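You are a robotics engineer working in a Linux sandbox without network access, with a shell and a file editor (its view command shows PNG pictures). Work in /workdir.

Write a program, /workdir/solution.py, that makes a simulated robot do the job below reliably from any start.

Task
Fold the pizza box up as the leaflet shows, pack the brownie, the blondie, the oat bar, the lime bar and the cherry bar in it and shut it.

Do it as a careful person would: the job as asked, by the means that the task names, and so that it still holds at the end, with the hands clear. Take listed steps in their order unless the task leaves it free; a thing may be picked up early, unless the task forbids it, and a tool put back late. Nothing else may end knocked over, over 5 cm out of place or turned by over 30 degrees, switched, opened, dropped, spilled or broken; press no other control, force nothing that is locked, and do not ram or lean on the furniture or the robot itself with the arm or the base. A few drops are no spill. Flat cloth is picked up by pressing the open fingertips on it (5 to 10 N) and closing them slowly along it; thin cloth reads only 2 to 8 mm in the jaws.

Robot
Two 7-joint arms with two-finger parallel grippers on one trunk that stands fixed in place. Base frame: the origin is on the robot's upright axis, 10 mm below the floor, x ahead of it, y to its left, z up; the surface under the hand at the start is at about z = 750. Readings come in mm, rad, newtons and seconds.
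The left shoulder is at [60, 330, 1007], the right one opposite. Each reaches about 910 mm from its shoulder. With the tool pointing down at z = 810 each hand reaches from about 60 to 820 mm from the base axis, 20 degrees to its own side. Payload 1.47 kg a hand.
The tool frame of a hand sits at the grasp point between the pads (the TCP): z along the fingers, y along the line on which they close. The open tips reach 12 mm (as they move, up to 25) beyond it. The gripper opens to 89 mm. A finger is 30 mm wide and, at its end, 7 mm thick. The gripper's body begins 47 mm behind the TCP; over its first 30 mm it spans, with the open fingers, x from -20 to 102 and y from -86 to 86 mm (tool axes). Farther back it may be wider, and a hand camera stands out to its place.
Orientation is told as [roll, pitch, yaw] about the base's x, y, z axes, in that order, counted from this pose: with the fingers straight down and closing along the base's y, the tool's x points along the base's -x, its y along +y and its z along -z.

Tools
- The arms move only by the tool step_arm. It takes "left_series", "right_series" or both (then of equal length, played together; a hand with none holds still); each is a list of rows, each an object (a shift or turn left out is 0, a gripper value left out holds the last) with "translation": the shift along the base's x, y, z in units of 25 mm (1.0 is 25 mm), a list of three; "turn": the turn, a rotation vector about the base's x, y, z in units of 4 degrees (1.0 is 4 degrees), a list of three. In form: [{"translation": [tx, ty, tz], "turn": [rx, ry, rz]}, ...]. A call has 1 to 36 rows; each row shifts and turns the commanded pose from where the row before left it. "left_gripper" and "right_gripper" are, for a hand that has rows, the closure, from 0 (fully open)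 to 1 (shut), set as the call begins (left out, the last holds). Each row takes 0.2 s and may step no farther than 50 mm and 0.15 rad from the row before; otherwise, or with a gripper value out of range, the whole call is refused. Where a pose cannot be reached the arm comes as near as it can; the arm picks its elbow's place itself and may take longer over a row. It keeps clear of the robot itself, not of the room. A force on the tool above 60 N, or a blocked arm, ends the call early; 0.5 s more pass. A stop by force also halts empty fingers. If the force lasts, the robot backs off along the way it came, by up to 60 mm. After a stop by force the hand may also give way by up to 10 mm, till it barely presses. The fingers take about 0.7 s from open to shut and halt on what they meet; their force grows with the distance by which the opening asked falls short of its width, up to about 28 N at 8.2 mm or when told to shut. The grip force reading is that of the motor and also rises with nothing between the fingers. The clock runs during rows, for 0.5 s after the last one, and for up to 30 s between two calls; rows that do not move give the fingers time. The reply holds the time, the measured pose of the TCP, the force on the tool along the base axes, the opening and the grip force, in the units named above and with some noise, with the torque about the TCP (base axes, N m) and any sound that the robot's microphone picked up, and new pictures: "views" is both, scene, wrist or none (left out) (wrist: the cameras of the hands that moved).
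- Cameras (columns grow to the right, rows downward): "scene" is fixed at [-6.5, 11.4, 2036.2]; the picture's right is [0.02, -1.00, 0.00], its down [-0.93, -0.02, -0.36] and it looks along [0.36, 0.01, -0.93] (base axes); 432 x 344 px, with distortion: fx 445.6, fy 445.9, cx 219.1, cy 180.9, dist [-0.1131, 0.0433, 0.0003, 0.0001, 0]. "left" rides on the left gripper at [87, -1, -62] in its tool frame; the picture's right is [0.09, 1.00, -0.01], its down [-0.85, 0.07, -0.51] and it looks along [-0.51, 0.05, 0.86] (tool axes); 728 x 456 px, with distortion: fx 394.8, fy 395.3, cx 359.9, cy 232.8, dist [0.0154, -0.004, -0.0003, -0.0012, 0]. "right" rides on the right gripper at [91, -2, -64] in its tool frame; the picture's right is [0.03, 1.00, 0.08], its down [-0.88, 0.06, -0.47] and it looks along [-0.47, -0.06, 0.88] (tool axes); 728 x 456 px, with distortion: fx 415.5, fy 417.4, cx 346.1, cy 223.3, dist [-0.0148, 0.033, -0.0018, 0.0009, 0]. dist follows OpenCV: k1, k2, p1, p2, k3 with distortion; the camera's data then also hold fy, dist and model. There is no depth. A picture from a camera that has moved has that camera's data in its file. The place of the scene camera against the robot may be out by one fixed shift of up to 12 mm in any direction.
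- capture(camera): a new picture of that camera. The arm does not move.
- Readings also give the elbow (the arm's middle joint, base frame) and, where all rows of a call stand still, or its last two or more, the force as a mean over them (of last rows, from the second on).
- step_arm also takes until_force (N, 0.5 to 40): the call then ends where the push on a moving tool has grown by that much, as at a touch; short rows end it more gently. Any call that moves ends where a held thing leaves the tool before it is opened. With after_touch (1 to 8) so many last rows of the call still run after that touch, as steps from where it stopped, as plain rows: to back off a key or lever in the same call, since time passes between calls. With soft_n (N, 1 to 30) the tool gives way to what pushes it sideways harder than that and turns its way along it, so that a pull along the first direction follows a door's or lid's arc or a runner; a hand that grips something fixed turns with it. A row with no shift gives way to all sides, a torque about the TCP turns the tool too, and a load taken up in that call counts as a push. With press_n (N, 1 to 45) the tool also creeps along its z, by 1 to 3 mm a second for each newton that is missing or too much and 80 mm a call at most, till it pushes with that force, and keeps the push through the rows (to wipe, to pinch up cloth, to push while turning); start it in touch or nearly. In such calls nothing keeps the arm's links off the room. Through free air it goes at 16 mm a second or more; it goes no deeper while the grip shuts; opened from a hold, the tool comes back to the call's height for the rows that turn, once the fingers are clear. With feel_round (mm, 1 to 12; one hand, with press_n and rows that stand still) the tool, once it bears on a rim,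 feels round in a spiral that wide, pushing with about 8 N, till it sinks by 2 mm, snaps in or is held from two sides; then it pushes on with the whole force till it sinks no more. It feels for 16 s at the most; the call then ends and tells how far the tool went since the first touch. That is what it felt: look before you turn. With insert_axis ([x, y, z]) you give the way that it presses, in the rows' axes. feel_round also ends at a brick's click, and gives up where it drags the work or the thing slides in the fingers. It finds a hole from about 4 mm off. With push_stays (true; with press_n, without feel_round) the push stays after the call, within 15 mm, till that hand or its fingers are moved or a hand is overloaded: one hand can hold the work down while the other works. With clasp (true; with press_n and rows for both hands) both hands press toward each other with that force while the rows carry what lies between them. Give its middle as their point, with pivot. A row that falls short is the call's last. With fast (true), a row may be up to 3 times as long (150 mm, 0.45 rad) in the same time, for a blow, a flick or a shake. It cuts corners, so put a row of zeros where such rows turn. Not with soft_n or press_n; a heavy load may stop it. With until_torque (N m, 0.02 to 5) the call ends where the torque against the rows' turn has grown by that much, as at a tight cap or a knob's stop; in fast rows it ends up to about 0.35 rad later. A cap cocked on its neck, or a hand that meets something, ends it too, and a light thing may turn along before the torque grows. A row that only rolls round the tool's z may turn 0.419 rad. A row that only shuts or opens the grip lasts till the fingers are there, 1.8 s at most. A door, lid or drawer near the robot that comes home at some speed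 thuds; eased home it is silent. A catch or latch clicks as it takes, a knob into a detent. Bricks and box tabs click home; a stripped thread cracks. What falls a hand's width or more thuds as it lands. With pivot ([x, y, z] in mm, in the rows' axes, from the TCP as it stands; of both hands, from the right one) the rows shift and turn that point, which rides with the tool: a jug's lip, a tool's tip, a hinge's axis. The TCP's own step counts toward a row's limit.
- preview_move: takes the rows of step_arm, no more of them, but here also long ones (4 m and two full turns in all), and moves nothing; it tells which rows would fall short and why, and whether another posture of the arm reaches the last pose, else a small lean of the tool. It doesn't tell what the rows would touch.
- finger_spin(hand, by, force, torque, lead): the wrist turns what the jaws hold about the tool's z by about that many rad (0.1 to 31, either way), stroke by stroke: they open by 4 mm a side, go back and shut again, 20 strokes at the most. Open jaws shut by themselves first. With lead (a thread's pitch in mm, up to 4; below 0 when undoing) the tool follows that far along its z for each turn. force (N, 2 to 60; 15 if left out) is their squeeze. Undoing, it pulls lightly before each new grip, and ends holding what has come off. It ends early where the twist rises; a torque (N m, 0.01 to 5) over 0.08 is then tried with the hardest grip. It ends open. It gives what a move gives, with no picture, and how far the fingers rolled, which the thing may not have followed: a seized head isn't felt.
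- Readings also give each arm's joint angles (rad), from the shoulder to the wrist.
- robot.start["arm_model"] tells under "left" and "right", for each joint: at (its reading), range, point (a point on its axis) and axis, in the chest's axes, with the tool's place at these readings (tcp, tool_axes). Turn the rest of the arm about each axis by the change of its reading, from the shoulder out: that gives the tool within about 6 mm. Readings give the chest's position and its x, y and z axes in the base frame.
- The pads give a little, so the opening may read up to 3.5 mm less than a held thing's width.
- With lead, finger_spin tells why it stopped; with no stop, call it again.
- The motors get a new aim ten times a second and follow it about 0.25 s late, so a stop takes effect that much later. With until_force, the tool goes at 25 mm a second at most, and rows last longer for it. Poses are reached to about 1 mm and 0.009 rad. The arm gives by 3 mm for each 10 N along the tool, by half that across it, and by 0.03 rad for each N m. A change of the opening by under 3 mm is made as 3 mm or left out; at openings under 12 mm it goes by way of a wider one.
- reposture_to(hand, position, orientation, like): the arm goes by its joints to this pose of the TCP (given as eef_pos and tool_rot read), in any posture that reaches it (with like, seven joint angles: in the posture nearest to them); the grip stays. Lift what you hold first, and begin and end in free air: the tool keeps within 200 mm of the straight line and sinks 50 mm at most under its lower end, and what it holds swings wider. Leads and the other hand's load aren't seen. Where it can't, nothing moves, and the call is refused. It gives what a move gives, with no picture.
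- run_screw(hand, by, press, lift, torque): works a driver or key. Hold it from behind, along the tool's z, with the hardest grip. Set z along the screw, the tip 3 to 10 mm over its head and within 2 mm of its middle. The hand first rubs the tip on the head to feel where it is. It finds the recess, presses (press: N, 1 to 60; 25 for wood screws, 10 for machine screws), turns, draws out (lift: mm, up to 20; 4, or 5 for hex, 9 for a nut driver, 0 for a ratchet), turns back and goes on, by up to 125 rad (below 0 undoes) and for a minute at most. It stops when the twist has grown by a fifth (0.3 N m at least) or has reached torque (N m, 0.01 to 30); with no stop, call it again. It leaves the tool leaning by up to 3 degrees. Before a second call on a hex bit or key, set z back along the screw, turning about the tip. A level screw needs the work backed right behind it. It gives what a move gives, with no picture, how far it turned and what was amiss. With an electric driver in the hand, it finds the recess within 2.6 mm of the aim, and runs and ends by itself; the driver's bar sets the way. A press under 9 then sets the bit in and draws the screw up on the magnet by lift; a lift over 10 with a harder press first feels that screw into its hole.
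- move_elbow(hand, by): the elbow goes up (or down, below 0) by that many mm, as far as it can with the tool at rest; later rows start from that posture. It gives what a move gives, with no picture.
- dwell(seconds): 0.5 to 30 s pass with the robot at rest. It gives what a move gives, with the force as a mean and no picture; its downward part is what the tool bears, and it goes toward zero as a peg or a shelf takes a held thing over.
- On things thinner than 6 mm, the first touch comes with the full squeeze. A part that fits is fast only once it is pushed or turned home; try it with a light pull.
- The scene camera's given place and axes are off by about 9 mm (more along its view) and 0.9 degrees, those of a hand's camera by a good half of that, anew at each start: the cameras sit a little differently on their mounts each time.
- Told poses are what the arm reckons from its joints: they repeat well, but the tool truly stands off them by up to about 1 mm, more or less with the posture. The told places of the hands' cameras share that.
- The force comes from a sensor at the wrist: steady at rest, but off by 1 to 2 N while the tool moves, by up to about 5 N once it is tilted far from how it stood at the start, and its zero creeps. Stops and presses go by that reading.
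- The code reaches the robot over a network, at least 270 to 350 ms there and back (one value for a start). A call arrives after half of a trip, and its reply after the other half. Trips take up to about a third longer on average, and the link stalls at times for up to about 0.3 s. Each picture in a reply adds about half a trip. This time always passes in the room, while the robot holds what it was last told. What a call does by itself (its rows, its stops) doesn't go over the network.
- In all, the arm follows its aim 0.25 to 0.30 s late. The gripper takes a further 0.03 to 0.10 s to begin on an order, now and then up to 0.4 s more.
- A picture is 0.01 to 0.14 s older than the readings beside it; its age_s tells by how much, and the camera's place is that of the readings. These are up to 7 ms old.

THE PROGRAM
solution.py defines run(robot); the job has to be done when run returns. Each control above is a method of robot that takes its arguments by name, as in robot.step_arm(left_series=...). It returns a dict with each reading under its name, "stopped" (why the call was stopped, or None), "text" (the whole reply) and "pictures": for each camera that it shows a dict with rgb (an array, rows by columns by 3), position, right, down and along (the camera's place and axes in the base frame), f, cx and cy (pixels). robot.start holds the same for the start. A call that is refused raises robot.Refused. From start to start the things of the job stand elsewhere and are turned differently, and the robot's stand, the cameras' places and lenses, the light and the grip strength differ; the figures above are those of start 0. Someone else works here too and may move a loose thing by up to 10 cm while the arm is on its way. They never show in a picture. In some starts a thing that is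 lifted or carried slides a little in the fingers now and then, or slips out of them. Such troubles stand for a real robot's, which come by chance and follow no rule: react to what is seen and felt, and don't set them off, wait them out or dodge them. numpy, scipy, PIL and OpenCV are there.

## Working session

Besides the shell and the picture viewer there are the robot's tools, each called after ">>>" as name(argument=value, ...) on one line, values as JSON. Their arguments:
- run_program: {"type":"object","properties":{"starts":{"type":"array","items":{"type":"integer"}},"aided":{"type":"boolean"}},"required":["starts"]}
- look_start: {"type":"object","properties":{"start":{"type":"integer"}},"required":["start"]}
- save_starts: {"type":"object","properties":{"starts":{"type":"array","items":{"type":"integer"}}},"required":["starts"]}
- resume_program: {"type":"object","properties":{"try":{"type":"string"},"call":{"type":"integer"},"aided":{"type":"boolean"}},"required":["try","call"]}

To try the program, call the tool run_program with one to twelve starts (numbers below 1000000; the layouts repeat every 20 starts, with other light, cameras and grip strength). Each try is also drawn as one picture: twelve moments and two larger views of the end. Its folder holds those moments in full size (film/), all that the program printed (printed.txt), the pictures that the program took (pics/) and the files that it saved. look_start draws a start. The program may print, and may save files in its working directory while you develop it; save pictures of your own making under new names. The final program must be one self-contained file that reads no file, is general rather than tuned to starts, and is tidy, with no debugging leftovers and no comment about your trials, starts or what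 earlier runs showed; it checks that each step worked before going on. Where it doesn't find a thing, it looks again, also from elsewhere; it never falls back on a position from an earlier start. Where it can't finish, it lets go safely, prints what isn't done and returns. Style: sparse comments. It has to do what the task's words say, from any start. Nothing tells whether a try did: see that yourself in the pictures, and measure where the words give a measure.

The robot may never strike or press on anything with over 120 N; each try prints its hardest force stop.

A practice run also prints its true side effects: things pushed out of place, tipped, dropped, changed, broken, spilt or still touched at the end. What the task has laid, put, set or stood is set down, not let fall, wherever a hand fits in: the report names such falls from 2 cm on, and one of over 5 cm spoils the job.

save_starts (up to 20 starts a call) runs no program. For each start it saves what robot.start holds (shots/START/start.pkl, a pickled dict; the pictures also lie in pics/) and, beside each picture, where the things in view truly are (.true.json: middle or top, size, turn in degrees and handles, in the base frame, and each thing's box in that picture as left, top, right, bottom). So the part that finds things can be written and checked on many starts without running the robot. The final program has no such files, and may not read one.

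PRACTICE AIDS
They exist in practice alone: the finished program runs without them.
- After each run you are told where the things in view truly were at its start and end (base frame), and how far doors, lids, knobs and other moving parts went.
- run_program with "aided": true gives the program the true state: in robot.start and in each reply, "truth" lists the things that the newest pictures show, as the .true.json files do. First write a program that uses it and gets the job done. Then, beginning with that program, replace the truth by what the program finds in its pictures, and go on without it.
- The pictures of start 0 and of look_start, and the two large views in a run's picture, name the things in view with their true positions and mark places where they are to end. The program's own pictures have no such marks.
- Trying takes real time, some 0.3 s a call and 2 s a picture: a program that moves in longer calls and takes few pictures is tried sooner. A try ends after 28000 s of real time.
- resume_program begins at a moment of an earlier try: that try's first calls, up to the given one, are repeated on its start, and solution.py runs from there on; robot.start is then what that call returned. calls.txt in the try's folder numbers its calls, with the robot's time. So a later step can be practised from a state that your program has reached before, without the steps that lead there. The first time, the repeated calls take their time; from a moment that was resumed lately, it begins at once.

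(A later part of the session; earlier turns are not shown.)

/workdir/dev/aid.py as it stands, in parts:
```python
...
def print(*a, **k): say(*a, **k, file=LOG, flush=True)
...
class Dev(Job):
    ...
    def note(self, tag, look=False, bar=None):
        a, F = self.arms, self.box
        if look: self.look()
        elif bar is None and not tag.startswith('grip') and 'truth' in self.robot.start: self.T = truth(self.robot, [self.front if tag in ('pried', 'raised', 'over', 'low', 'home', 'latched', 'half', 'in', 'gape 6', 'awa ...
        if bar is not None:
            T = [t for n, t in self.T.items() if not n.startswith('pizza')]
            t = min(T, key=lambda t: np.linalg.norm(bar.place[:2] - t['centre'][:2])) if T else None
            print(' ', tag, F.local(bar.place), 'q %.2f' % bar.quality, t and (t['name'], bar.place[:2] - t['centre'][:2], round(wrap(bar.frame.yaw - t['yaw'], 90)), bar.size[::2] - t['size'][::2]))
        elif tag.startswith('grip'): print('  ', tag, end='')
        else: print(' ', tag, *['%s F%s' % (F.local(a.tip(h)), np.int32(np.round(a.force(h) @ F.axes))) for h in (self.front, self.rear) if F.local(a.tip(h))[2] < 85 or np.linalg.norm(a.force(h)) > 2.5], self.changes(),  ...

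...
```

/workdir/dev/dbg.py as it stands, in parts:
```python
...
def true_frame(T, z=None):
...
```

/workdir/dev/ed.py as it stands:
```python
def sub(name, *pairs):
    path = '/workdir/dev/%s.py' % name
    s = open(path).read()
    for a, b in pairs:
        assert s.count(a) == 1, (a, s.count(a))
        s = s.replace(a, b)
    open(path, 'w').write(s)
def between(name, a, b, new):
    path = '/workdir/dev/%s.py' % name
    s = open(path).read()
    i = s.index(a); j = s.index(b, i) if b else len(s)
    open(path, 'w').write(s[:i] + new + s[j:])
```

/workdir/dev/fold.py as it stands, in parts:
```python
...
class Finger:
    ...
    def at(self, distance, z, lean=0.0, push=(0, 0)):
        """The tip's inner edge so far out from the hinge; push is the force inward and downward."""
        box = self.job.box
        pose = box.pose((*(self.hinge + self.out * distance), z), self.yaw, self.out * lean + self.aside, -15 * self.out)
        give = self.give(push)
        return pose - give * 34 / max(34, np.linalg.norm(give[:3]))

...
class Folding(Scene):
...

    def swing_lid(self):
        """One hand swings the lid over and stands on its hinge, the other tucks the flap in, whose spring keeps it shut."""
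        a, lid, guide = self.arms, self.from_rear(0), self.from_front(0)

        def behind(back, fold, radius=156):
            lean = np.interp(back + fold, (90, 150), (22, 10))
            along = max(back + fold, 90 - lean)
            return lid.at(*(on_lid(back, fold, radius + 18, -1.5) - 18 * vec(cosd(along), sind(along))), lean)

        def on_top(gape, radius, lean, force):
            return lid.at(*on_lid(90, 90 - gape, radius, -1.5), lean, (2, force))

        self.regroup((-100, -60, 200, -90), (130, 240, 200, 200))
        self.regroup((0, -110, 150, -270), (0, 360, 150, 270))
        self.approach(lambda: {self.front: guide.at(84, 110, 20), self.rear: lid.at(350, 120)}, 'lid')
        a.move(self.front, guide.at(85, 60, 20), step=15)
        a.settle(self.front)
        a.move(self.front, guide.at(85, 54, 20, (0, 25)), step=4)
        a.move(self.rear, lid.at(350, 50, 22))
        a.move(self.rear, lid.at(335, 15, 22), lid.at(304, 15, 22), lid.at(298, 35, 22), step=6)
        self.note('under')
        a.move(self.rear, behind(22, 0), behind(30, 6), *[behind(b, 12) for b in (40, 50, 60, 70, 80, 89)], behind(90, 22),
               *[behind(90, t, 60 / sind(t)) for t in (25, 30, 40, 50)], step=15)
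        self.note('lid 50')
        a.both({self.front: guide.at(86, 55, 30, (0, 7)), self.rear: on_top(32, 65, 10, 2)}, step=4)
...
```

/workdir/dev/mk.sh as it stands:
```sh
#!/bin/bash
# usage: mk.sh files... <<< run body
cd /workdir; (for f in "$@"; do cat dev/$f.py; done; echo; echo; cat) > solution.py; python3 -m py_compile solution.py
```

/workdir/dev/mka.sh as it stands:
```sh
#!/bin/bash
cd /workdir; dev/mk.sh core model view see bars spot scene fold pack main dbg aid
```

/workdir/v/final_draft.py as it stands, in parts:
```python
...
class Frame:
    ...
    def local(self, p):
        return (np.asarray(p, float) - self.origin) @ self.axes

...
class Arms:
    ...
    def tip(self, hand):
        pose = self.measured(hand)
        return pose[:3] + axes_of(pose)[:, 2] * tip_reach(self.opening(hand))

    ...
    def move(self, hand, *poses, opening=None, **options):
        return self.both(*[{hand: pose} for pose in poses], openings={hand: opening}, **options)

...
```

```bash
cd /workdir && sed -n '1,/^fold_wings/p' runs/111_start32/log.txt | cut -c1-190 | sed 's/  */ /g'; sed -n '/^shut_lid $/,/^shut_lid 2/p' runs/111_start32/log.txt | cut -c1-290 | sed 's/  */ /g'; for r in runs/10[5678]_start*; do echo "${r:5} $(sed -n '/^shut_lid/,$p' $r/log.txt | grep -E "^  (ridge|half|in|gape 6|away|home) " | sed 's/.*F\[\(.*\)\] .*/\1/; s/\].*//' | awk '{printf "%s,%s ",$2,$3}')"; done
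```

```text
raise_back 
 L0 t=589 ok 0.66 moved 4.4 err [ 1.1 -0.3] -0.2 Rs=92 Rfe=90 Lbe=97 Rbe=96 fw=90 wt=95 iw=84 Lw=56
 L1 t=602 ok 0.67 moved 1.1 err [ 0.3 -0.2] 0.1 
 L2 t=617 ok 0.70 moved 4.1 err [-0.3 -3.5] 0.4 Ls=92 Lfe=90
 wing up [ 21. -49. 3.2] F[-2 -3 42] lid=19 Lw=69 
 L3 t=646 ok 0.76 moved 13.9 err [0.1 1.9] 0.0 bw=2 b:2 l:4
 L4 t=654 ok 0.78 moved 0.3 err [0.1 2. ] 0.0 b:2 l:5
 back [ 20.7 -52.7 3.3] F[-2 -2 41] bw=91 lid=25 fl=2 
 lid down [ 20.8 -52.6 3.3] F[-2 -2 41] [ -0.3 288.4 33.8] F[0 0 0] lid=5 Lw=56 Rw=50 
fold_flap 
 L5 t=693 ok 0.63 moved 1.9 err [1.6 1.4] -0.1 bw=4 b:3 l:6
 die [ 0.1 358.5 6.9] F[0 0 0] 
 stamped [ -1. 190.7 4.2] F[-2 0 40] [ 0.7 358.1 6.3] F[0 2 0] lid=4 fl=26 
 flap [ -1. 190.7 4.2] F[-2 0 40] [ 0.3 324.1 29.5] F[-1 4 -1] fl=96 
 L6 t=739 ok 0.74 moved 6.7 err [-0.3 -0.9] 0.4 bw=7 lid=6 fl=53 b:7 f:52 l:7
fold_wings 
shut_lid 
 L36 t=1239 ok 0.72 moved 6.1 err [ 1. -4.8] -0.1 l:9 b:4
 under [ -3.6 -100.7 44.2] F[-1 -1 17] [ -0.1 312.5 29.6] F[0 0 0] 
 lid 50 [ -3.6 -100.7 44.1] F[-1 -1 17] bw=91 lid=51 
 ridge [ -2.2 -99.6 43.9] F[-1 0 0] [ 0.1 86.8 56.7] F[-3 0 24] Lbe=94 Rbe=94 bw=85 lid=73 
 ridge [ -0.4 -117. 50.5] F[-1 0 0] [-0.2 86.2 55.4] F[ 0 -3 39] Lbe=90 Rbe=89 lid=76 
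 half [ -0.6 -105.5 58.8] F[-1 -2 0] [-0.2 86.8 55.6] F[ 0 -1 40] fl=67 
 in [ -0.2 -92.8 55. ] F[ 0 -3 0] [-0.1 87. 55.6] F[ 0 0 40] fl=85 
 gape 6 [ 0. -92.3 55.5] F[ 0 -1 0] [-0.3 85.7 55.1] F[-1 6 41] lid=81 fl=88 
FAILED Failure('stopped in row 8 (right hand): the force on the tool passed its limit at 60 N (the readings are from after the stop); the commanded pose is n [('shut_lid', 1414), ('swing_lid', 1398), ('move', 139)] []
 failed [-1.5 86. 52.6] F[-1 0 3] bw=88 lid=86 fl=45 
shut_lid 1
 L38 t=1316 ok 0.88 moved 12.6 err [ 0.6 -0.5] -0.1 bw=52 lid=52 l:52 b:51
 L39 t=1354 ok 0.75 moved 6.1 err [ 1. -4.7] -0.4 l:62 b:42
 under [ -3.8 -100.6 44.9] F[-1 1 17] [ 0.2 311.5 29.2] F[0 0 0] 
 lid 50 [ -3.8 -100.7 44.9] F[-1 1 17] Rbe=92 bw=82 lid=62 
 ridge [ -2.7 -99.6 43.8] F[ 0 -1 0] [ 1.1 84. 58.4] F[-3 -3 26] Rbe=89 bw=86 lid=82 
 ridge [ -0.7 -117.5 51.5] F[-1 0 0] [ 0.7 84.6 55.7] F[ 2 -5 40] lid=90 fl=34 
 half [ -0.1 -105.8 58.8] F[0 0 0] [ 0.6 84.9 55.7] F[ 1 -3 40] 
 in [ -0.6 -92.4 55.7] F[0 0 0] [ 0.6 85.1 55.7] F[ 1 -3 41] 
 gape 6 [ -0.4 -92.5 55.7] F[0 0 0] [ 0.6 84.5 52. ] F[ 4 0 33] 
 away [ 0.4 84.5 52. ] F[ 3 0 34] 
 home [ 0.2 81.5 51.9] F[ 3 1 37] bw=90 fl=-4 
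 off [ 0. 84.6 69.4] F[0 0 0] bw=84 lid=70 fl=12 
 pressed [ -0.8 -55. 39.1] F[-1 0 0] lid=56 
 L40 t=1430 ok 0.87 moved 13.0 err [ 0.1 -1.5] 0.1 l:56 b:52
 L41 t=1447 ok 0.87 moved 0.2 err [ 0.1 -1.5] 0.2 l:56 b:52
FAILED Failure('the lid is not flush with the walls') [] []
 failed 
shut_lid 2
105_start12 -1,14 -1,39 3,43 4,43 5,41 1,39 6,44 
105_start2 -1,14 0,40 4,42 3,41 5,42 1,40 7,50 
105_start21 0,14 -1,38 -1,38 5,40 9,42 3,39 3,46 0,19 -2,38 0,40 0,40 0,37 0,37 2,40 
105_start3 -1,11 -2,39 3,40 2,40 8,47 4,40 9,46 
105_start4 2,15 1,42 3,42 3,42 6,41 3,40 8,46 
105_start7 0,16 1,39 3,38 2,38 6,39 3,38 3,41 
106_start10 -1,14 0,39 5,40 5,40 6,42 1,37 4,42 
106_start13 
106_start14 -1,8 2,40 3,40 3,40 7,44 1,39 6,46 
106_start15 0,18 0,39 2,39 3,40 4,37 2,36 2,37 
106_start16 
106_start8 
107_start1 -2,15 -1,40 3,42 4,41 5,42 1,39 4,41 
107_start12 -2,18 -4,40 -1,41 0,41 0,35 -2,33 0,34 
107_start13 -2,14 -1,39 3,41 4,42 6,41 1,38 7,46 
107_start16 -1,8 -1,39 3,40 4,40 7,44 2,39 7,45 
107_start32 
107_start8 -2,26 -4,42 -1,42 1,42 -1,34 -3,33 2,34 
108_start32 
108_start42 0,20 -1,40 0,39 2,40 0,34 0,34 3,37 
108_start47 -1,18 0,38 2,39 2,40 4,38 2,38 2,40 
108_start49 -1,15 1,39 2,40 3,40 6,39 3,37 6,42 
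108_start51 -1,16 0,39 3,41 4,40 7,42 2,38 6,42 
108_start57 -1,14 0,41 4,42 4,42 5,42 2,40 3,42 
108_start59 
108_start66 0,14 0,40 4,41 6,41 8,46 4,41 8,46 
```

```bash
cd /workdir && python3 - <<'E'
import sys; sys.path.insert(0,'dev')
from ed import *
sub('fold',('''        a.move(self.front, guide.at(85, 60, 20), step=15)
''','''        self.nudge(guide)
        a.move(self.front, guide.at(100, 66, 20), guide.at(85, 66, 20), guide.at(85, 60, 20), step=15)
'''),
('guide.at(84, 110, 20), self.rear: lid.at(350, 120)','guide.at(84, 110, 20), self.rear: lid.at(350, 120)'),
('''    def swing_lid(self):''','''    def nudge(self, finger):
        """Pushes the box a little by its front wall, whose place is then known better than by sight."""
        a = self.arms
        a.move(finger.hand, finger.at(104, 80, 4), finger.at(104, 25, 4), step=15)
        a.move(finger.hand, finger.at(87, 25, 4), step=2)
        self.box.origin += self.box.axes[:, 1] * (self.box.local(a.tip(finger.hand))[1] + 108.1)
        self.note('nudged')
        a.move(finger.hand, finger.at(100, 25, 4))

    def swing_lid(self):'''))
sub('aid',("        elif tag.startswith('grip')","        elif tag == 'nudged' and self.T: G = true_frame(self.T); print('  nudged', G and (G.local(F.origin)[:2], round(F.yaw - G.yaw, 1)))\n        elif tag.startswith('grip')"),("('pried', ","('nudged', "))
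E
for r in runs/10[5678]_start*; do sed -n '/^shut_lid $/,$p' $r/log.txt | grep -m1 "^  L" | cut -c1-70; done | sed 's/  */ /g'
echo 'def run(robot): dev_run(Dev(robot), tries=4)' | dev/mka.sh
```

```text
 L48 t=1185 ok 0.70 moved 2.2 err [ 2.5 -0.4] 0.0 l:11 b:4
 L47 t=1112 ok 0.72 moved 2.8 err [0.5 0.6] -0.3 l:23 b:-8
 L48 t=1092 ok 0.71 moved 3.5 err [-0.6 1.6] -0.5 l:11 b:5
 L45 t=1145 ok 0.75 moved 2.1 err [1. 3.3] -0.0 l:13 b:9
 L45 t=1109 ok 0.70 moved 2.8 err [ 1.2 -0.8] 0.4 l:-6 b:23
 L49 t=1154 ok 0.73 moved 1.9 err [1.1 0.9] 0.1 l:13 b:3
 L56 t=1213 ok 0.79 moved 1.8 err [0.4 1.7] -0.1 l:13 b:3
 L43 t=1052 ok 0.81 moved 1.7 err [-0. 1.6] 0.1 l:7 b:13
 L43 t=1053 ok 0.73 moved 1.9 err [ 0.7 -0.3] 0.0 l:10 b:5
 L50 t=1190 ok 0.69 moved 3.4 err [ 1.7 -0.3] 0.3 l:16 b:0
 L43 t=1089 ok 0.70 moved 1.6 err [ 2. -0.5] -0.5 l:14 b:1
 L49 t=1150 ok 0.71 moved 3.4 err [0. 1.3] 0.2 l:11 b:11
 L45 t=1108 ok 0.73 moved 3.6 err [-0.2 1.3] 0.0 l:12 b:4
 L43 t=1042 ok 0.67 moved 2.7 err [ 1. -1.4] 0.1 l:3 b:10
 L64 t=1432 ok 0.65 moved 1.8 err [ 0.9 -4.7] -0.3 l:22 b:2
 L48 t=1064 ok 0.61 moved 4.7 err [ 1.5 -0.2] 0.4 l:12 b:12
 L48 t=1126 ok 0.73 moved 1.0 err [ 1. -1.2] 0.1 l:12 b:3
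 L48 t=1064 ok 0.72 moved 1.4 err [0.4 0.7] -0.4 l:8 b:6
 L59 t=1292 ok 0.68 moved 3.7 err [-0.6 1.7] 0.2 l:0 b:22
 L48 t=1055 ok 0.61 moved 2.4 err [1.2 2. ] 0.2 l:14 b:2
```

```bash
cd /workdir && wc -l dev/*.py solution.py && tail -5 solution.py
```

```text
   100 dev/aid.py
   122 dev/bars.py
    88 dev/base.py
   216 dev/core.py
    40 dev/dbg.py
    12 dev/ed.py
    46 dev/exp.py
     5 dev/final.py
    23 dev/fitk.py
   545 dev/fold.py
     6 dev/joints.py
    30 dev/lab.py
    31 dev/main.py
    85 dev/model.py
    17 dev/mont.py
   150 dev/old_fold.py
   363 dev/old_fold2.py
   389 dev/old_fold3.py
   392 dev/old_fold4.py
   439 dev/old_fold5.py
   498 dev/old_fold6.py
   511 dev/old_fold7.py
   132 dev/old_pack.py
   180 dev/old_pack2.py
   191 dev/old_pack3.py
   202 dev/old_pack4.py
   141 dev/old_scene.py
   130 dev/old_see.py
   130 dev/old_view.py
   198 dev/pack.py
     6 dev/rect.py
   133 dev/scene.py
   134 dev/see.py
    17 dev/shots.py
    19 dev/show.py
    58 dev/spot.py
     7 dev/st.py
    16 dev/t_acc.py
     8 dev/t_cal.py
    14 dev/t_cal2.py
    13 dev/t_cal3.py
    18 dev/t_cal4.py
    29 dev/t_cal5.py
    17 dev/t_ear.py
    27 dev/t_edge.py
    19 dev/t_elbow.py
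    18 dev/t_foot.py
    24 dev/t_g2.py
    38 dev/t_gauge.py
    17 dev/t_gl.py
    15 dev/t_grip.py
    29 dev/t_hover.py
    18 dev/t_in.py
    25 dev/t_in2.py
    12 dev/t_in3.py
    15 dev/t_in4.py
    12 dev/t_loose.py
    54 dev/t_loose2.py
    12 dev/t_place.py
    36 dev/t_track.py
    12 dev/t_up.py
   141 dev/view.py
  1806 solution.py
  8231 total
    return j



def run(robot): dev_run(Dev(robot), tries=4)
```

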